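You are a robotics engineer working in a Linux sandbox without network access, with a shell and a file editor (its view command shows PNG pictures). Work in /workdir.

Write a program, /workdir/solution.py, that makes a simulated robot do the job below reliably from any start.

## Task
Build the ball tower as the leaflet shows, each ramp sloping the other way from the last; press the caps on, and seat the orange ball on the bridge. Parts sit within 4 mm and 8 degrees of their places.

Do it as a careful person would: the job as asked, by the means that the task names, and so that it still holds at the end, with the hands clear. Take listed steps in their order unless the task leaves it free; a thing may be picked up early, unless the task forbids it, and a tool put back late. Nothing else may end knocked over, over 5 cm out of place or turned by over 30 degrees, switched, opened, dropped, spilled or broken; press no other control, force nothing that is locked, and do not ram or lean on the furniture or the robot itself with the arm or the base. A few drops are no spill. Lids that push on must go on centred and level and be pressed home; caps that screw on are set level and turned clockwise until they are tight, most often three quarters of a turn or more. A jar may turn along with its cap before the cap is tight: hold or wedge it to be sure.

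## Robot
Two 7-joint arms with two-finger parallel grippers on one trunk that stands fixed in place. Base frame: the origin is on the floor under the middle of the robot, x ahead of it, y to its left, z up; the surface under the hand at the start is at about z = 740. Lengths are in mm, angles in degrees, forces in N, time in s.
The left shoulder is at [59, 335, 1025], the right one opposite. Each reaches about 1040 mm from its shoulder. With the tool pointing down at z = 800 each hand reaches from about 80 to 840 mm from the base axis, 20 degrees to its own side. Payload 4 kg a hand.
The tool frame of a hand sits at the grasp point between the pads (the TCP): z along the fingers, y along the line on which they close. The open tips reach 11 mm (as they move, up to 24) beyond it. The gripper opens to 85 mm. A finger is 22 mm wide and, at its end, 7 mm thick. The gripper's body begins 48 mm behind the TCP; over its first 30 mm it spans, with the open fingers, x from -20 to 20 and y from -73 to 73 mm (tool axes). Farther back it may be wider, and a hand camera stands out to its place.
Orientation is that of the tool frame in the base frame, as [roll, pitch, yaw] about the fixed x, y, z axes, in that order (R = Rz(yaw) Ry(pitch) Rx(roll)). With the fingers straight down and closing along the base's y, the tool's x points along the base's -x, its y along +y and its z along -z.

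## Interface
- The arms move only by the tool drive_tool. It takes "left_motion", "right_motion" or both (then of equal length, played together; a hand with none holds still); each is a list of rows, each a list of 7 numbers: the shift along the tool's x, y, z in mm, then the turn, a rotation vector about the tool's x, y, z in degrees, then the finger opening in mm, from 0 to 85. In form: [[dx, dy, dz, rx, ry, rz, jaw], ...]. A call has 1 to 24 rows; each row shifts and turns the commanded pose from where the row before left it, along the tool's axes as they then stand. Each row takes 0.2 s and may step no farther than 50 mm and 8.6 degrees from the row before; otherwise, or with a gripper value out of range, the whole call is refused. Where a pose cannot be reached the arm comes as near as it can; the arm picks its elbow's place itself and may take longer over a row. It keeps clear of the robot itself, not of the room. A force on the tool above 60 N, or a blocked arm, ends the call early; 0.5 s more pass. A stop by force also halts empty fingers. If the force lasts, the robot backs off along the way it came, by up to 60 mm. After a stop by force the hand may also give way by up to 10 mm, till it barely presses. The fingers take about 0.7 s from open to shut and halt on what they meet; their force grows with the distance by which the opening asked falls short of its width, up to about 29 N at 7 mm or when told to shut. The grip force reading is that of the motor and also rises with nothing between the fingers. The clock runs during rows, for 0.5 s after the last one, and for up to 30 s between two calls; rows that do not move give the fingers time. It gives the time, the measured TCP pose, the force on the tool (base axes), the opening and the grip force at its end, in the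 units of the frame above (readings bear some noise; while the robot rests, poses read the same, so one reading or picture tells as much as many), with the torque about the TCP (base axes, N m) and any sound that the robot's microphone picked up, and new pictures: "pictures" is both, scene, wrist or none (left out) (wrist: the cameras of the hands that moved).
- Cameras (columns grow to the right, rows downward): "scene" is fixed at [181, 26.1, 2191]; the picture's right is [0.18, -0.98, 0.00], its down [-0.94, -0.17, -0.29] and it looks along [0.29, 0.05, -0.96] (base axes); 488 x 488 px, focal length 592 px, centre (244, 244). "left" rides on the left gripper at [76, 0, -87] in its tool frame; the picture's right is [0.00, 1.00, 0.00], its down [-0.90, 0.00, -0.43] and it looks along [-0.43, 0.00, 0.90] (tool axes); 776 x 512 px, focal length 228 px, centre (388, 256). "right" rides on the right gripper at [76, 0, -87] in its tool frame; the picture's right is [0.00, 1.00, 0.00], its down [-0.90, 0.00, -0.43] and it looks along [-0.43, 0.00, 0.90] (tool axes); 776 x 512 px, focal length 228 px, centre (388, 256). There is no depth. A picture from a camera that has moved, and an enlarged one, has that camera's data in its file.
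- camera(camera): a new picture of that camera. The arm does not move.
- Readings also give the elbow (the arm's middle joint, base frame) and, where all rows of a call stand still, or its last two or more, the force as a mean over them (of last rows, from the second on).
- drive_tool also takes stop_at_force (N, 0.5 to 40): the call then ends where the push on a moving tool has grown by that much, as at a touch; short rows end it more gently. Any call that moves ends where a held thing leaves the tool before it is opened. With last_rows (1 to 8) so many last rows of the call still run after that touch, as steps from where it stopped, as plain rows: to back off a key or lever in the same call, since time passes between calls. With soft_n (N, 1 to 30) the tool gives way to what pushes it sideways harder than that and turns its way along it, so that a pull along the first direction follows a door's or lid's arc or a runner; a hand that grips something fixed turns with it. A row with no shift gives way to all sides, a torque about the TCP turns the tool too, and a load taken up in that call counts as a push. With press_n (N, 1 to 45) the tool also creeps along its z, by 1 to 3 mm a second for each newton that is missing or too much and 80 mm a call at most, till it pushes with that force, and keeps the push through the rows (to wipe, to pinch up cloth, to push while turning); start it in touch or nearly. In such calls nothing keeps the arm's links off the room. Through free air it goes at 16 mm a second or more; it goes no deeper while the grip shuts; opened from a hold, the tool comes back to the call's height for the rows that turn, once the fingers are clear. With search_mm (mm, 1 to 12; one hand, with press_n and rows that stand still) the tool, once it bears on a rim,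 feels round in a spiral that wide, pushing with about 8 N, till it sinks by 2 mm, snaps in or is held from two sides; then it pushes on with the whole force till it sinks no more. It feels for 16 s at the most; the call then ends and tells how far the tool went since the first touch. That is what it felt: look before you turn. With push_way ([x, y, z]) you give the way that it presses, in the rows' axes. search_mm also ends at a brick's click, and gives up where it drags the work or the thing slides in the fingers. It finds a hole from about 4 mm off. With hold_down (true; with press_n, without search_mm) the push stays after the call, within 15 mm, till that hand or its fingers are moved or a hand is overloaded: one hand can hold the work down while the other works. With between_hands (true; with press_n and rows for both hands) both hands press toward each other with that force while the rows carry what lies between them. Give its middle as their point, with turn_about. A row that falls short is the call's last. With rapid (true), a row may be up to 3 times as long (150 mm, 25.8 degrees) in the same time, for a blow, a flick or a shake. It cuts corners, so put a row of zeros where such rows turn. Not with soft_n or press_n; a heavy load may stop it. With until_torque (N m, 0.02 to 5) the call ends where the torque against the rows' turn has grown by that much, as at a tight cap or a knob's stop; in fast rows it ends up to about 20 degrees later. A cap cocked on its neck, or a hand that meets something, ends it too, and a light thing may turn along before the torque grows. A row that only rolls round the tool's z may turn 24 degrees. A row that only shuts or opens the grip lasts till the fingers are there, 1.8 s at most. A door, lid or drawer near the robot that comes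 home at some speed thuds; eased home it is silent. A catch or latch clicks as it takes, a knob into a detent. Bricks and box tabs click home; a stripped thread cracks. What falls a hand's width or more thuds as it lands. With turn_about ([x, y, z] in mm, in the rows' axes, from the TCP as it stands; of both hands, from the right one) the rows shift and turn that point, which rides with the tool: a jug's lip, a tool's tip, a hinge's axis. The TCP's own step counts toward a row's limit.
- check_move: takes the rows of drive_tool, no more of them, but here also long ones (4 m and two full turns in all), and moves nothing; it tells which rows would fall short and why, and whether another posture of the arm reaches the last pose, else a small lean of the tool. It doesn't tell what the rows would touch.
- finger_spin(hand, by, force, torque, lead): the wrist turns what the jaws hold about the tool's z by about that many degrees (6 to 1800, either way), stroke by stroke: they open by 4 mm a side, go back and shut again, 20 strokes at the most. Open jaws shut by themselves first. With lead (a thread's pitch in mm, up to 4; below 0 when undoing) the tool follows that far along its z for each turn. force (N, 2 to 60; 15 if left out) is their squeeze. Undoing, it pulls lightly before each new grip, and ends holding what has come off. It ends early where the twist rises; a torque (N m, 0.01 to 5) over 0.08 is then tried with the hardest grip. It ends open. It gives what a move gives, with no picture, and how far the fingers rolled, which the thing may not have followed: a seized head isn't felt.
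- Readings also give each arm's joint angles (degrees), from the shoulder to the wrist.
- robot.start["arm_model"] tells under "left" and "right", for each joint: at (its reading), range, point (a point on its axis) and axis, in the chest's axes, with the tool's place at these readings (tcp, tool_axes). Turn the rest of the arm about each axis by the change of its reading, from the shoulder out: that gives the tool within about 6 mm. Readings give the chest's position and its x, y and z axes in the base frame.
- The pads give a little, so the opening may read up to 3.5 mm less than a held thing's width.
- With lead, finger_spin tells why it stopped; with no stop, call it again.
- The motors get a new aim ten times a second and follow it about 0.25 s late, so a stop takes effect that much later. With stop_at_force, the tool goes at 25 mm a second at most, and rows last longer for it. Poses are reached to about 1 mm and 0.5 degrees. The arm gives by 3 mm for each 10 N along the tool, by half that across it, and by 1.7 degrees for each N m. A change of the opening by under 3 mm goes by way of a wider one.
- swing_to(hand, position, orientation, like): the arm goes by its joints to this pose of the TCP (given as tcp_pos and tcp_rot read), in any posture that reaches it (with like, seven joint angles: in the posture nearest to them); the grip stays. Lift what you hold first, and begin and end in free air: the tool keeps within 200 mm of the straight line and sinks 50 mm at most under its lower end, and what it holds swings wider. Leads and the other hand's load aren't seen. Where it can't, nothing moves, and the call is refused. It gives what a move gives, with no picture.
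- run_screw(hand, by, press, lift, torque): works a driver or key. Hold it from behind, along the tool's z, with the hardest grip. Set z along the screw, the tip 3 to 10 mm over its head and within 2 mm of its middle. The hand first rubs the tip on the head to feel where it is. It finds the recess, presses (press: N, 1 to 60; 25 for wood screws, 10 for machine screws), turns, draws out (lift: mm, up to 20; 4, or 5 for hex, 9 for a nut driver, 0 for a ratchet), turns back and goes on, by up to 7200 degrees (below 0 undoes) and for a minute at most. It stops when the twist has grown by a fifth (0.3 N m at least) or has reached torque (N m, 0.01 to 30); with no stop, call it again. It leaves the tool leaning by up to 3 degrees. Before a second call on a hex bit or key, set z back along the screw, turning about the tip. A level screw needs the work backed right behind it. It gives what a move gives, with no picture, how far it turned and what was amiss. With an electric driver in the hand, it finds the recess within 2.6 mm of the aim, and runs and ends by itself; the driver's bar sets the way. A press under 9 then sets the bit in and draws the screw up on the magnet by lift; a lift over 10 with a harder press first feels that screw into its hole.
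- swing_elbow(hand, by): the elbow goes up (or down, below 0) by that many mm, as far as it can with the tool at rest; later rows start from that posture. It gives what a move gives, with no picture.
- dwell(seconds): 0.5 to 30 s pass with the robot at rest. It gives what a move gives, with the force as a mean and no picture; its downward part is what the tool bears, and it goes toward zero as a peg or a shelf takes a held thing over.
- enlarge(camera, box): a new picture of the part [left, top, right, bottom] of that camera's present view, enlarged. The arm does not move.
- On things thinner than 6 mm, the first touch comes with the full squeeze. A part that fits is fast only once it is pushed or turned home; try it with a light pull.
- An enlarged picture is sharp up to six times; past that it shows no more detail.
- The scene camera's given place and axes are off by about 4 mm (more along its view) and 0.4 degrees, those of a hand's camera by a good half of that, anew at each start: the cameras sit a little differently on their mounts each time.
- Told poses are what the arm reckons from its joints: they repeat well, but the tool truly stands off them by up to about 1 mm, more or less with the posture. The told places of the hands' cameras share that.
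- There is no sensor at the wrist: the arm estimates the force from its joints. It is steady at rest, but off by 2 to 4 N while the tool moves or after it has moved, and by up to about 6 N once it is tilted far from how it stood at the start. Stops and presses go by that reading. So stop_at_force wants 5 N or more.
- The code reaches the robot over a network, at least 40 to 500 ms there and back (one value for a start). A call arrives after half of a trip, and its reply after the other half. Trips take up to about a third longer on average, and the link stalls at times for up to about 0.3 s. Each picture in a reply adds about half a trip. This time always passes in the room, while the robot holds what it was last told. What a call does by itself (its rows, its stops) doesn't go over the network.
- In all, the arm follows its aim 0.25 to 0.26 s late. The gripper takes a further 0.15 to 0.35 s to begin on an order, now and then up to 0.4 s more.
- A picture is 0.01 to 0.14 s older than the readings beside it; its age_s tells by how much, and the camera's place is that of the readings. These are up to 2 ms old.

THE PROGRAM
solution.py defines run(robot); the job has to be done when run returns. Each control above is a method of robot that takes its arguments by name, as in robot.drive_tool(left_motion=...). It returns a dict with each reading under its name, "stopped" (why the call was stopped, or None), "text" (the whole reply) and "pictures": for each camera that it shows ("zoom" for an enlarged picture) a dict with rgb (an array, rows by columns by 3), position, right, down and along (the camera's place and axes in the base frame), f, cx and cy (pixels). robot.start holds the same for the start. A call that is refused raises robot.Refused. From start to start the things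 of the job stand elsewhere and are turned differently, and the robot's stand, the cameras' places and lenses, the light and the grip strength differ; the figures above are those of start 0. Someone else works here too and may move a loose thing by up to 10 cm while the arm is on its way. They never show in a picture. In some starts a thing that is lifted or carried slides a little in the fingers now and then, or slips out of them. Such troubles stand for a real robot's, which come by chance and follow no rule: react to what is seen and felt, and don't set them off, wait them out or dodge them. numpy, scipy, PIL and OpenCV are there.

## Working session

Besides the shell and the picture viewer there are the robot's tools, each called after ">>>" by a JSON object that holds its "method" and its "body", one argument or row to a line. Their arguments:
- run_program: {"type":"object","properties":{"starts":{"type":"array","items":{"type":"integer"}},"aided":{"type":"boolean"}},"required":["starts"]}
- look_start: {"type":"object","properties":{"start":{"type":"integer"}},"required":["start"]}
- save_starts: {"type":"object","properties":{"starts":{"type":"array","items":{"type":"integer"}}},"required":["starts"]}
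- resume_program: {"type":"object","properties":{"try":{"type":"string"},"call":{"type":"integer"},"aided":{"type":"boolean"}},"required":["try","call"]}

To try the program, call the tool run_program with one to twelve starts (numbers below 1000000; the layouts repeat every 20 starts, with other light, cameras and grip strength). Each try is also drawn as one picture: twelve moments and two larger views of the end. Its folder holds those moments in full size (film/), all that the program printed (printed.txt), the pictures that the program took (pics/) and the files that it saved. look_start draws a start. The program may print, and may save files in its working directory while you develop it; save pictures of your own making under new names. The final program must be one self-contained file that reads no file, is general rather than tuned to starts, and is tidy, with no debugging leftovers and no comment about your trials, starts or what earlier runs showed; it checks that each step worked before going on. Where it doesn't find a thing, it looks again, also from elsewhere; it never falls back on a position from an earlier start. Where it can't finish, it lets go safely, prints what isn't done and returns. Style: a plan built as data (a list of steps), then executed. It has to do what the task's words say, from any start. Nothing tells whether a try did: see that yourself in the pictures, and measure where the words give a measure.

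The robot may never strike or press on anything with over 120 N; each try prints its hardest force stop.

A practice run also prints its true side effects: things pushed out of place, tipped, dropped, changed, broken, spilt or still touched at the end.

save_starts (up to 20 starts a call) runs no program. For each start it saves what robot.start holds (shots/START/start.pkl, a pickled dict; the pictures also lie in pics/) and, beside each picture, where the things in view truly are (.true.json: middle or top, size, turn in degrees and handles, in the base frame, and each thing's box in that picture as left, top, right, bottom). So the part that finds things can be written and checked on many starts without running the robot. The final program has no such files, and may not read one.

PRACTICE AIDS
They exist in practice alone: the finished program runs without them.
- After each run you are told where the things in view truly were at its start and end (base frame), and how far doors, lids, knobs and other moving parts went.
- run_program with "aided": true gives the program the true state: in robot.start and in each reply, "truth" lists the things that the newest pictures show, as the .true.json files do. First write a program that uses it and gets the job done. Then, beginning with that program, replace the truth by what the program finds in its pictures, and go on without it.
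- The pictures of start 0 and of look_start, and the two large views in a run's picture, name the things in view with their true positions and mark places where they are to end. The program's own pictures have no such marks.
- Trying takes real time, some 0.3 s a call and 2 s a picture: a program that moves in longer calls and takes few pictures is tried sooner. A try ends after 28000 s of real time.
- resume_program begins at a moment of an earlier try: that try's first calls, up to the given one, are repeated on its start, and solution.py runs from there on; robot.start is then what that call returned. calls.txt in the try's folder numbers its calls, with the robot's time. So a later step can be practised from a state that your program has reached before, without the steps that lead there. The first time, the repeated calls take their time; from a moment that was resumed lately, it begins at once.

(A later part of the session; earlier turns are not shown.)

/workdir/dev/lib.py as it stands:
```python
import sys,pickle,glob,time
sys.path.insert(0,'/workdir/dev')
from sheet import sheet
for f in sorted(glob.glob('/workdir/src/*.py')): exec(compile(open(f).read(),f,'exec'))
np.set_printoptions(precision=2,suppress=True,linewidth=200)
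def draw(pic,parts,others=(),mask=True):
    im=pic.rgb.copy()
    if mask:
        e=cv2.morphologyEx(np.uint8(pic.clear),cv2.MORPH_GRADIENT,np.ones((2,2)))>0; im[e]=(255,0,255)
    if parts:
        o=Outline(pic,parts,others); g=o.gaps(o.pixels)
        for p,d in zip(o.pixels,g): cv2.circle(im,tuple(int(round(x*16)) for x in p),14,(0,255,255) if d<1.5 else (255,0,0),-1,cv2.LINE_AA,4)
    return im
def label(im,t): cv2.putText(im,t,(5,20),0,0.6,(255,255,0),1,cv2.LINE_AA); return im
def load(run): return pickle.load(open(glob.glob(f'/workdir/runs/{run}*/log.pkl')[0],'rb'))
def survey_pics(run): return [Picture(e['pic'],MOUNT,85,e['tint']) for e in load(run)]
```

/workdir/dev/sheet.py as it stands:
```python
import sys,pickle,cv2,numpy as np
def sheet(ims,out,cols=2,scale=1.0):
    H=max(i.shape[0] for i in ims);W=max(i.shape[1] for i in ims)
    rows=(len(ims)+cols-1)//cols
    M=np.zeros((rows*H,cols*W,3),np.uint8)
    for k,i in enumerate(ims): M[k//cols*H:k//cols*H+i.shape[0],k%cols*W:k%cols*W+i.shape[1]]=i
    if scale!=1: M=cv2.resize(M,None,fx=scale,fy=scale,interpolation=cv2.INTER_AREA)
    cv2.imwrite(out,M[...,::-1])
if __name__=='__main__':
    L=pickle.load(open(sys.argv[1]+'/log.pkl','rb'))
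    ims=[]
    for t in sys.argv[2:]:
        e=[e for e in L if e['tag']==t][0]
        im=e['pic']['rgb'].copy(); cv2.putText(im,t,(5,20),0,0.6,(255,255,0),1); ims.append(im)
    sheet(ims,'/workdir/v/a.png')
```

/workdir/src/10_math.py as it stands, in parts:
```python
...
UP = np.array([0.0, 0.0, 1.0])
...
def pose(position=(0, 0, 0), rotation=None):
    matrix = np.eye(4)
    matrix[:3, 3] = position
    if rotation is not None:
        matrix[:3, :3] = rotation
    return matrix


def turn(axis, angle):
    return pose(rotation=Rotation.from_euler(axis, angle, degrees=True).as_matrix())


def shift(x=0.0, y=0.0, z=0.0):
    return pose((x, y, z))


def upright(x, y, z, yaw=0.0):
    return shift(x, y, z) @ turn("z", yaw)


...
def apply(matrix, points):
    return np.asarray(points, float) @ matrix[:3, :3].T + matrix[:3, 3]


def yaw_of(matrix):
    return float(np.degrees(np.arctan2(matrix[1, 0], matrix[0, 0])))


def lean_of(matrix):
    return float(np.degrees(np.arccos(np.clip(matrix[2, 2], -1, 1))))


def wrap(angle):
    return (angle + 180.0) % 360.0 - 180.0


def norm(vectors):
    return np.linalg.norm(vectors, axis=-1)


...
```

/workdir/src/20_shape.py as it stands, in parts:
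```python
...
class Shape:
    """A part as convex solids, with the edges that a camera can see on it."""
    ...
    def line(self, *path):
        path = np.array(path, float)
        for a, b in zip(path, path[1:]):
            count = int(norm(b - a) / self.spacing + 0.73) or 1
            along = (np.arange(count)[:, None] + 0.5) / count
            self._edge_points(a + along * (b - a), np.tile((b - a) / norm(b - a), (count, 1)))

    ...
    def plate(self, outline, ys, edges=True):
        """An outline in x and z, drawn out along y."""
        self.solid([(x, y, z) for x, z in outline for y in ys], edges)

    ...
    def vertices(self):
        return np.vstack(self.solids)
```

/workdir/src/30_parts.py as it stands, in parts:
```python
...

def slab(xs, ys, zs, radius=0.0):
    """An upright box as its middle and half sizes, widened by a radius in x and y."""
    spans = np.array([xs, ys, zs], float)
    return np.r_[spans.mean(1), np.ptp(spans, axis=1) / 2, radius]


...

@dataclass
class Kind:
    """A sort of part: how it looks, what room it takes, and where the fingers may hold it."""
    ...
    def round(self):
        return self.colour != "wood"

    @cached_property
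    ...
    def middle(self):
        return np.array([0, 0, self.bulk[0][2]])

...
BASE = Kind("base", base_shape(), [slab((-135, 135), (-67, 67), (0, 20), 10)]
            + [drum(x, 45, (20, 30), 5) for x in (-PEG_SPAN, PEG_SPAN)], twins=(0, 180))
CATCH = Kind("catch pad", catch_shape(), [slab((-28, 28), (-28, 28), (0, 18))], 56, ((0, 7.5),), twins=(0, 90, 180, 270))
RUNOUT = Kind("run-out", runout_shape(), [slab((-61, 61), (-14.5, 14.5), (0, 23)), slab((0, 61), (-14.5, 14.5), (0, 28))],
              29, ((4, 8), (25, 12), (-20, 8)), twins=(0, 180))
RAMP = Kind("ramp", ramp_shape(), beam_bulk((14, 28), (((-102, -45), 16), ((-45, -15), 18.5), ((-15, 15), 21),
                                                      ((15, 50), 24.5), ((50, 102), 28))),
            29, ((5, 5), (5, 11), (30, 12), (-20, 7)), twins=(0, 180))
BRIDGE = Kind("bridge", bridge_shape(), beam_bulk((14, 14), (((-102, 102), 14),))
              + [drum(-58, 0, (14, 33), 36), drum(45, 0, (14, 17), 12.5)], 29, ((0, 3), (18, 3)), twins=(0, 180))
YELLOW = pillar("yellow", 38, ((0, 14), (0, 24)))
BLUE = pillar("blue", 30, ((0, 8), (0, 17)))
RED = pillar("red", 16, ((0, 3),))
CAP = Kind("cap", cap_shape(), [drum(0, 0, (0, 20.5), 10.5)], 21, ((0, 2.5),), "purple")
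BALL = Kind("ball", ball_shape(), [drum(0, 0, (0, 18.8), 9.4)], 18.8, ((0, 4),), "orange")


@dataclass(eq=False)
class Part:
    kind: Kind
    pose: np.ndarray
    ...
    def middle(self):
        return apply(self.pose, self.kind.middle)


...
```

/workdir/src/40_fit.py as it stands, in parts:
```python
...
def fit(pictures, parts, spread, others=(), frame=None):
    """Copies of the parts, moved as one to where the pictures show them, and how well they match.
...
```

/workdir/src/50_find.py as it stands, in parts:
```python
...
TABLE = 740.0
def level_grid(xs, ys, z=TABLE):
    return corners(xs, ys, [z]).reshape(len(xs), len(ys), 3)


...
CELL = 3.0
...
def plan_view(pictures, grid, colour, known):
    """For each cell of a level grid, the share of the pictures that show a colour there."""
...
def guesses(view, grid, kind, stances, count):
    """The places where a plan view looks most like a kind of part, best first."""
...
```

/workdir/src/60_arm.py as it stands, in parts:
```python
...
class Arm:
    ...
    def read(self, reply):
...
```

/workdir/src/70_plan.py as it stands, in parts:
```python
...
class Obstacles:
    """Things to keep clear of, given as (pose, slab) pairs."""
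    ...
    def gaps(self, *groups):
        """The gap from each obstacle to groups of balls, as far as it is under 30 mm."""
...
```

View /workdir/v/a.png

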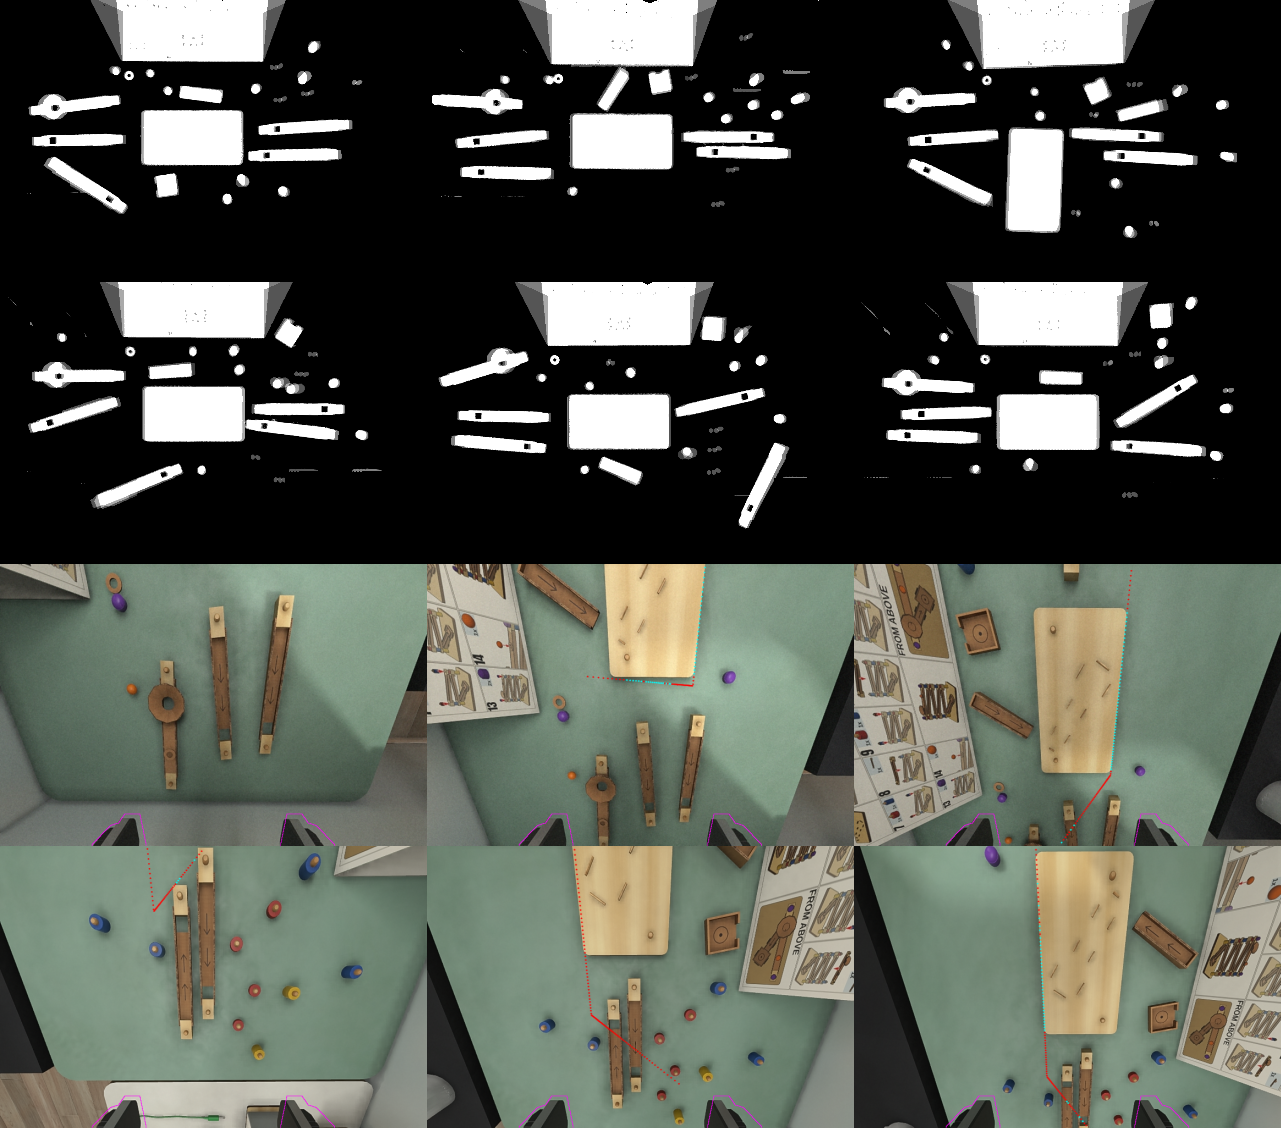

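```bash
cd /workdir; python3 - <<'E'
s=open('src/30_parts.py').read()
s=s.replace('''def slab(xs''','''def leaflet_shape():
    shape = Shape(6.0)
    shape.plate([(0, 0), (140, 300), (200, 0)], (-210, 210), edges=False)
    shape.line((140, -210, 300), (0, -210, 0), (0, 210, 0), (140, 210, 300))
    return shape


def slab(xs''')
s=s.replace('''        return self.colour != "wood"
''','''        return self.colour not in ("wood", "paper")
''')
s=s.replace('''"orange")

''','''"orange")
LEAFLET = Kind("leaflet", leaflet_shape(), [slab((z * 140 / 300 - 4, 220), (-214, 214), (z, z + 16)) for z in range(0, 310, 16)],
               colour="paper")
KIT = {BRIDGE: 1, RAMP: 4, RUNOUT: 1, CATCH: 1, BLUE: 4, RED: 4, YELLOW: 2, CAP: 2, BALL: 1}

''')
s=s.replace('@dataclass\nclass Kind','@dataclass(eq=False)\nclass Kind')
s=s.replace("return np.array([0, 0, self.bulk[0][2]])","return (self.shape.vertices.min(0) + self.shape.vertices.max(0)) / 2")
open('src/30_parts.py','w').write(s)
E
cat >> src/50_find.py <<'E'


def refit(pictures, part, reach, others=()):
    """A part that lies on the table within some reach of where it is thought, and how well it matches."""
    twist = 0 if part.kind.round and lean_of(part.pose) < 5 else min(np.degrees(reach / part.kind.radius), 15)
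    return fit(pictures, [part], (reach, reach, 1, 0, 0, twist), others, shift(*part.middle))


def best_twin(pictures, part, reach, others=()):
    fits = [refit(pictures, Part(part.kind, part.pose @ turn("z", yaw)), reach, others) for yaw in part.kind.twins]
    (found,), score = max(fits, key=lambda result: result[1])
    return found, score


def overlap(a, b):
    """Whether two parts would share the same room."""
    return any(Obstacles([(one.pose, box) for box in one.kind.bulk]).gaps(
        np.c_[np.vstack([apply(other.pose, other.kind.skin), other.middle]), np.zeros(len(other.kind.skin) + 1)]).min() < -3
        for one, other in ((a, b), (b, a)))


def find(pictures, ground, kind, count, known):
    """Up to so many parts of a kind that stand upright among the known ones, surest first."""
    stances = [turn("z", yaw) for yaw in ([0] if kind.round else range(0, 360, 3))]
    grid = ground + UP * (0 if kind is LEAFLET else kind.middle[2])
    found = []
    for guess, likeness in guesses(plan_view(pictures, grid, kind.colour, known), grid, kind, stances, count + 3):
        part, score = best_twin(pictures, guess, 7, known)
        print('    ',kind.name,part.pose[:2,3],round(yaw_of(part.pose)),'like %.2f match %.2f'%(likeness,score)) if DEBUG else 0
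        if score > 0.4:
            found.append((score + 0.5 * likeness, part))
    chosen = []
    for _, part in sorted(found, key=lambda entry: -entry[0]):
        if len(chosen) < count and not any(overlap(part, other) for other in chosen + known):
            chosen.append(part)
    return chosen
E
cat > dev/t11.py <<'E'
exec(open('/workdir/dev/lib.py').read())
DEBUG=len(sys.argv)>1
NM={'tower base':BASE,'run-out':RUNOUT,'catch pad':CATCH,'yellow pillar':YELLOW,'blue pillar':BLUE,'red pillar':RED,'tower ramp':RAMP}
for k in sys.argv[1:] or range(140,150):
    L=load(f'012_start{k}'); P=survey_pics(f'012_start{k}'); far,right,left=L[0]['table']
    t=time.time()
    G=level_grid(np.arange(220,far-15,CELL),np.arange(right+15,left-15,CELL),TABLE)
    known=[]
    for kind,n in [(LEAFLET,1),(BASE,1),*KIT.items()]:
        f=find(P,G,kind,n,known); known+=f
        if len(f)<n: print('MISSING',kind.name)
    errs=[]
    for tr in L[0]['truth']:
        c=[p for p in known if p.kind is NM[tr['name']]]
        p=min(c,key=lambda p:norm(p.pose[:2,3]-tr['centre'][:2]))
        errs.append((norm(p.pose[:2,3]-tr['centre'][:2]),0 if p.kind.round else wrap(yaw_of(p.pose)-tr['yaw'])))
    errs=np.array(errs)
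    print(k,'t %.1f'%(time.time()-t),'maxerr',abs(errs).max(0),'leaflet',known[0].pose[:2,3],round(yaw_of(known[0].pose),1))
    if DEBUG: sheet([draw(p,known[1:]) for p in P],'/workdir/v/a.png',cols=2,scale=.9)
E
python3 dev/t11.py 142; python3 dev/t11.py
```

```text
     leaflet [788.39   6.23] 2 like 0.62 match 0.82
     leaflet [440.8  -28.08] 91 like 0.58 match 0.14
     leaflet [446.09 -27.87] 91 like 0.58 match 0.10
     leaflet [449.79 -27.71] 91 like 0.58 match 0.13
     base [447.59  59.38] -2 like 0.89 match 0.76
     base [380.32 129.67] -92 like 0.45 match 0.17
     base [518.58 124.39] -92 like 0.45 match 0.16
     base [517.7  -10.12] -91 like 0.44 match 0.18
     bridge [679.3  371.62] -87 like 0.87 match 0.85
     bridge [ 513.59 -276.08] 87 like 0.67 match 0.53
     bridge [441.45 312.99] -115 like 0.66 match 0.54
     bridge [ 578.69 -181.65] -93 like 0.65 match 0.50
     ramp [ 513.8  -276.34] -93 like 0.91 match 0.83
     ramp [ 578.73 -180.69] 87 like 0.86 match 0.75
     ramp [569.19 302.13] -86 like 0.84 match 0.78
     ramp [443.02 312.41] -115 like 0.81 match 0.86
     ramp [ 510.71 -326.25] 86 like 0.72 match 0.59
     ramp [ 581.57 -118.1 ] -93 like 0.70 match 0.46
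     ramp [573.82 237.46] 94 like 0.70 match 0.51
     run-out [ 648.31 -250.28] -76 like 0.90 match 0.78
     run-out [ 683.15 -326.56] 120 like 0.42 match 0.23
     run-out [ 686.14 -121.47] 167 like 0.40 match 0.14
     run-out [ 727.61 -129.35] -19 like 0.39 match 0.12
     catch pad [ 707.37 -123.25] 25 like 0.89 match 0.78
     catch pad [ 511.49 -519.19] 2 like 0.28 match 0.17
     catch pad [ 511.58 -519.07] 3 like 0.28 match 0.18
     catch pad [ 498.53 -510.44] 173 like 0.28 match 0.17
     blue pillar [ 333.81 -291.65] 0 like 0.69 match 0.93
     blue pillar [364.02 -62.54] 0 like 0.63 match 0.75
     blue pillar [ 717.99 -229.84] 0 like 0.61 match 0.91
     blue pillar [ 635.29 -112.11] 0 like 0.56 match 0.67
     red pillar [ 294.45 -221.13] 0 like 0.63 match 0.82
     red pillar [ 437.31 -179.8 ] 0 like 0.59 match 0.82
     red pillar [ 666.88 -494.34] 0 like 0.59 match 0.83
     red pillar [632.77  45.63] 0 like 0.56 match 0.72
     yellow pillar [ 704.36 -363.4 ] 0 like 0.71 match 0.84
     yellow pillar [ 516.79 -506.57] 0 like 0.70 match 0.91
     cap [782.56 257.66] 0 like 0.89 match 0.96
     cap [845.61 325.88] 0 like 0.87 match 0.94
     ball [703.26  61.86] 0 like 0.69 match 0.72
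142 t 14.6 maxerr [  3.   179.85] leaflet [788.39   6.23] 1.6
140 t 13.5 maxerr [3.11 0.35] leaflet [787.53 116.85] -0.3
141 t 12.7 maxerr [5.59 0.47] leaflet [787.8  114.14] -0.1
142 t 13.1 maxerr [  3.   179.85] leaflet [788.39   6.23] 1.6
143 t 12.8 maxerr [4.52 0.49] leaflet [789.3  -85.51] -0.1
144 t 12.6 maxerr [4.68 0.93] leaflet [787.75 114.77] 0.2
145 t 13.1 maxerr [3.67 0.54] leaflet [785.89  12.06] 0.0
146 t 12.9 maxerr [2.23 0.54] leaflet [785.89 115.66] 0.5
147 t 12.5 maxerr [3.39 0.84] leaflet [787.36   8.47] -0.4
148 t 13.0 maxerr [8.91 0.39] leaflet [769.78 -10.64] -0.9
149 t 12.7 maxerr [5.04 0.45] leaflet [787.07  31.07] 0.2
```

```bash
cd /workdir; cat > dev/t12.py <<'E'
exec(open('/workdir/dev/lib.py').read())
for k in range(140,150):
    L=load(f'012_start{k}'); P=survey_pics(f'012_start{k}')
    tr=[t for t in L[0]['truth'] if t['name']=='tower base'][0]
    b=Part(BASE,upright(*tr['centre'][:2],TABLE,tr['yaw']))
    out=[]
    for S in (P,P[:3],P[3:]):
        out.append([round(refit(S,Part(BASE,b.pose@turn('z',y)),7)[1],2) for y in (0,180)])
    print(k,tr['centre'],tr['yaw'],out)
L=load('012_start142')
for t in L[0]['truth']:
    if 'pillar' not in t['name']: print(t['name'],t['centre'],t['yaw'])
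E
python3 dev/t12.py
```

```text
140 [557.0, 115.0, 755.0] -90.0 [[0.92, 0.48], [0.92, 0.49], [0.92, 0.48]]
141 [557.0, 115.0, 755.0] -90.0 [[0.61, 0.27], [0.95, 0.48], [0.93, 0.48]]
142 [449.0, 59.0, 755.0] -2.0 [[0.76, 0.4], [0.92, 0.43], [0.94, 0.5]]
143 [557.0, -85.0, 755.0] -90.0 [[0.85, 0.43], [0.91, 0.42], [0.91, 0.5]]
144 [557.0, 115.0, 755.0] -90.0 [[0.75, 0.41], [0.93, 0.48], [0.95, 0.48]]
145 [557.0, 15.0, 755.0] -90.0 [[0.75, 0.36], [0.91, 0.44], [0.9, 0.49]]
146 [567.0, 120.0, 755.0] -89.0 [[0.71, 0.39], [0.89, 0.49], [0.88, 0.46]]
147 [481.0, 10.0, 755.0] -43.0 [[0.88, 0.48], [0.89, 0.51], [0.92, 0.49]]
148 [497.0, 48.0, 755.0] 179.0 [[0.65, 0.34], [0.89, 0.45], [0.83, 0.34]]
149 [477.0, 16.0, 755.0] -6.0 [[0.58, 0.29], [0.93, 0.54], [0.82, 0.32]]
tower base [449.0, 59.0, 755.0] -2.0
run-out [646.0, -250.0, 754.0] -76.0
catch pad [705.0, -123.0, 749.0] -155.0
tower ramp [445.0, 312.0, 759.0] -114.0
tower ramp [512.0, -276.0, 759.0] -93.0
tower ramp [571.0, 302.0, 759.0] -86.0
tower ramp [577.0, -180.0, 759.0] 87.0
```

```bash
cd /workdir; python3 -c "
import pickle
s=pickle.load(open('shots/0/start.pkl','rb'))
print(s['arm_model']['left']['range'], s['arm_model']['right']['range'])
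print(s.keys())
"; cat dev/t4.py | head -40; cat dev/e5.py | head -60; ls runs/012_start140; head -c 1500 runs/012_start140/calls.txt
```

```text
[[-175.0, 175.0], [-126.0, 126.0], [-175.0, 175.0], [2.0, 145.0], [-175.0, 175.0], [-117.0, 117.0], [-175.0, 175.0]] [[-175.0, 175.0], [-126.0, 126.0], [-175.0, 175.0], [2.0, 145.0], [-175.0, 175.0], [-117.0, 117.0], [-175.0, 175.0]]
dict_keys(['stopped', 'text', 'time', 'left_tcp_pos', 'left_tcp_rot', 'left_contact_force', 'left_torque', 'left_grip_width', 'left_finger_force', 'left_joint angles', 'left_elbow', 'right_tcp_pos', 'right_tcp_rot', 'right_contact_force', 'right_torque', 'right_grip_width', 'right_finger_force', 'right_joint angles', 'right_elbow', 'chest position', 'chest axes', 'pictures', 'arm_model'])
exec(open('/workdir/dev/lib.py').read())
def sampled(picture,image,points):
    return cv2.remap(image,np.float32(picture.project(points)[0]),None,cv2.INTER_LINEAR)
def level_grid(xs,ys,z): return corners(xs,ys,[z]).reshape(len(xs),len(ys),3)
def table_tint(p):
    G=level_grid(np.arange(330,750,8),np.arange(-350,480,8),740)
    c=sampled(p,p.logs[...,[0,2]]-p.logs[...,[1]],G)[p.shows(G)]
    return np.median(c[c[:,0]<np.percentile(c[:,0],60)],0)
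def edge(p,t,G):
    c=sampled(p,p.logs[...,[0,2]]-p.logs[...,[1]],G)-t
    grey=np.minimum(c[...,0],c[...,1]+0.1).clip(0,0.1)-0.05
    seen=p.shows(G)
    prof=(grey*seen).sum(0)/seen.sum(0).clip(1)
    return np.argmin(np.cumsum(prof)),prof
for k0 in range(20):
  row=[]
  for k in (k0,k0+100,k0+120):
    s=pickle.load(open(f'/workdir/shots/{k}/start.pkl','rb')); e=[]
    for h,sg in (('left',1),('right',-1)):
        p=Picture(s['pictures'][h],MOUNT,85); t=table_tint(p)
        ys=sg*np.arange(250,1000,4.)
        i,prof=edge(p,t,level_grid(np.arange(260,700,8),ys,740)); e.append(ys[i])
    xs=np.arange(700,1200,4.); i,_=edge(p,t,level_grid(xs,np.arange(e[1]+30,e[0]-900,8),740).swapaxes(0,1))
    row.append('%4d %4d w%4d far %4d'%(e[0],e[1],e[0]-e[1],xs[i]))
  print(k0,' | '.join(row))
def run(robot):
    x=Y(robot); L='left'; Rr='right'; rng=np.random.default_rng(0)
    np.set_printoptions(precision=2,suppress=True,linewidth=200)
    sh=X.show; X.show=lambda *a:None
    x.go(Rr,[450,-300,950],down(120))
    E=[]
    for i in range(12):
        p=np.array([rng.uniform(450,620),rng.uniform(50,250),rng.uniform(860,980)]); R=down(rng.uniform(230,340))
        x.go(L,p+[0,0,50],R); x.go(L,p+[0,0,13],R,step=10); e=[x.err(L,p+[0,0,13],R)]
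        x.hold(L); e.append(x.err(L,p+[0,0,13],R))
        c=-.5*e[-1] if i%2 else np.zeros(6)
        R2=Rot.from_rotvec(c[3:],degrees=True).as_matrix()@R
        x.go(L,p+c[:3]+[0,0,13],R2); x.hold(L); e.append(x.err(L,p+[0,0,13],R))
        x.go(L,p+c[:3]+[0,0,8],R2,step=1.5); e.append(x.err(L,p+[0,0,8],R))
        x.go(L,p+c[:3],R2,step=1.5); e.append(x.err(L,p,R)); E.append(e)
    E=np.array(E); print('nocorr\n',np.sqrt((E[0::2]**2).mean(0))); print('corr\n',np.sqrt((E[1::2]**2).mean(0))); print(E[:4])
    X.show=sh
    def pick(h,xy,z,yaw,jaw):
        x.go(h,[*xy,880],down(yaw),jaw=jaw); x.go(h,[*xy,z+50]); x.snap(h,'pre',[388,250],2)
        ts=[t for t in x.log[-1]['truth'] if np.hypot(*(np.array(t['centre'][:2])-xy))<40]; print([(t['name'],t['centre']) for t in ts])
        x.go(h,np.array([*xy,z]),down(yaw),step=15); x.grip(h,0); x.go(h,[*xy,880],down(yaw))
    def place(h,xy,z,yaw,jaw,tag,up=13,off=(0,0),extra=(0,)):
        xy=np.array(xy)+off; R=down(yaw)
        x.go(h,[*xy,900],R); x.go(h,[*xy,z+up],R,step=20)
        for e in extra:
            x.go(h,[*xy,z-e],R,step=1.5); x.hold(h,3); x.show(h,tag+' held')
        x.snap(h,tag+'_in',[388,260],2.5)
        x.go(h,[*xy,z],R,step=1.5)
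        x.grip(h,jaw,3); x.go(h,[*xy,z+70],R); x.snap(h,tag+'_after',[388,230],2.5)
        print([(t['name'],t['centre'],t['tilt']) for t in x.log[-1]['truth'] if t['foot_top_z'][0]>745])
    pick(L,[435,-31],778,300,45); place(L,[602.15,230.1],798,300,40,'yelA',extra=(-4,0,3))
    x.go(L,[500,400,950],down(300))
    pick(Rr,[730,-214],778,90,40); place(Rr,[602.15,0.1],798,90,40,'yelB',off=(1.5,0),extra=(-4,0,3))
    pick(Rr,[507,-184],771,92,45); place(Rr,[602.15,115.1],829,90,45,'ramp',extra=(-4,0,3))
    x.go(Rr,[450,-300,950],down(90))
    pick(L,[695.55,188.4],767,270,40); place(L,[602.15,230.1],839,270,40,'cap',extra=(-4,-2,0,3,6))
    R=down(270)
    x.go(L,[602.15,230.1,839],R,step=15); x.grip(L,0); x.hold(L,3); x.show(L,'dwell')
    for i in range(4):
        x.go(L,[602.15,230.1,842+3*i],R); x.hold(L,3); x.show(L,'dwell')
    x.snap(L,'pull',[388,260],2.5)
    x.save()
calls.txt
film
film.png
log.pkl
pics
printed.txt
solution.py
1 5.6 s drive_tool
2 6.6 s drive_tool
3 12.3 s drive_tool
4 13.3 s drive_tool
5 16.9 s drive_tool
6 17.1 s enlarge
7 19.2 s drive_tool
8 19.6 s enlarge
9 22.0 s drive_tool
10 22.3 s enlarge
11 26.1 s drive_tool
12 29.7 s drive_tool
13 31.4 s swing_elbow
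14 31.7 s enlarge
15 34.0 s drive_tool
16 34.3 s enlarge
17 36.4 s drive_tool
18 36.7 s enlarge
19 40.5 s drive_tool
```

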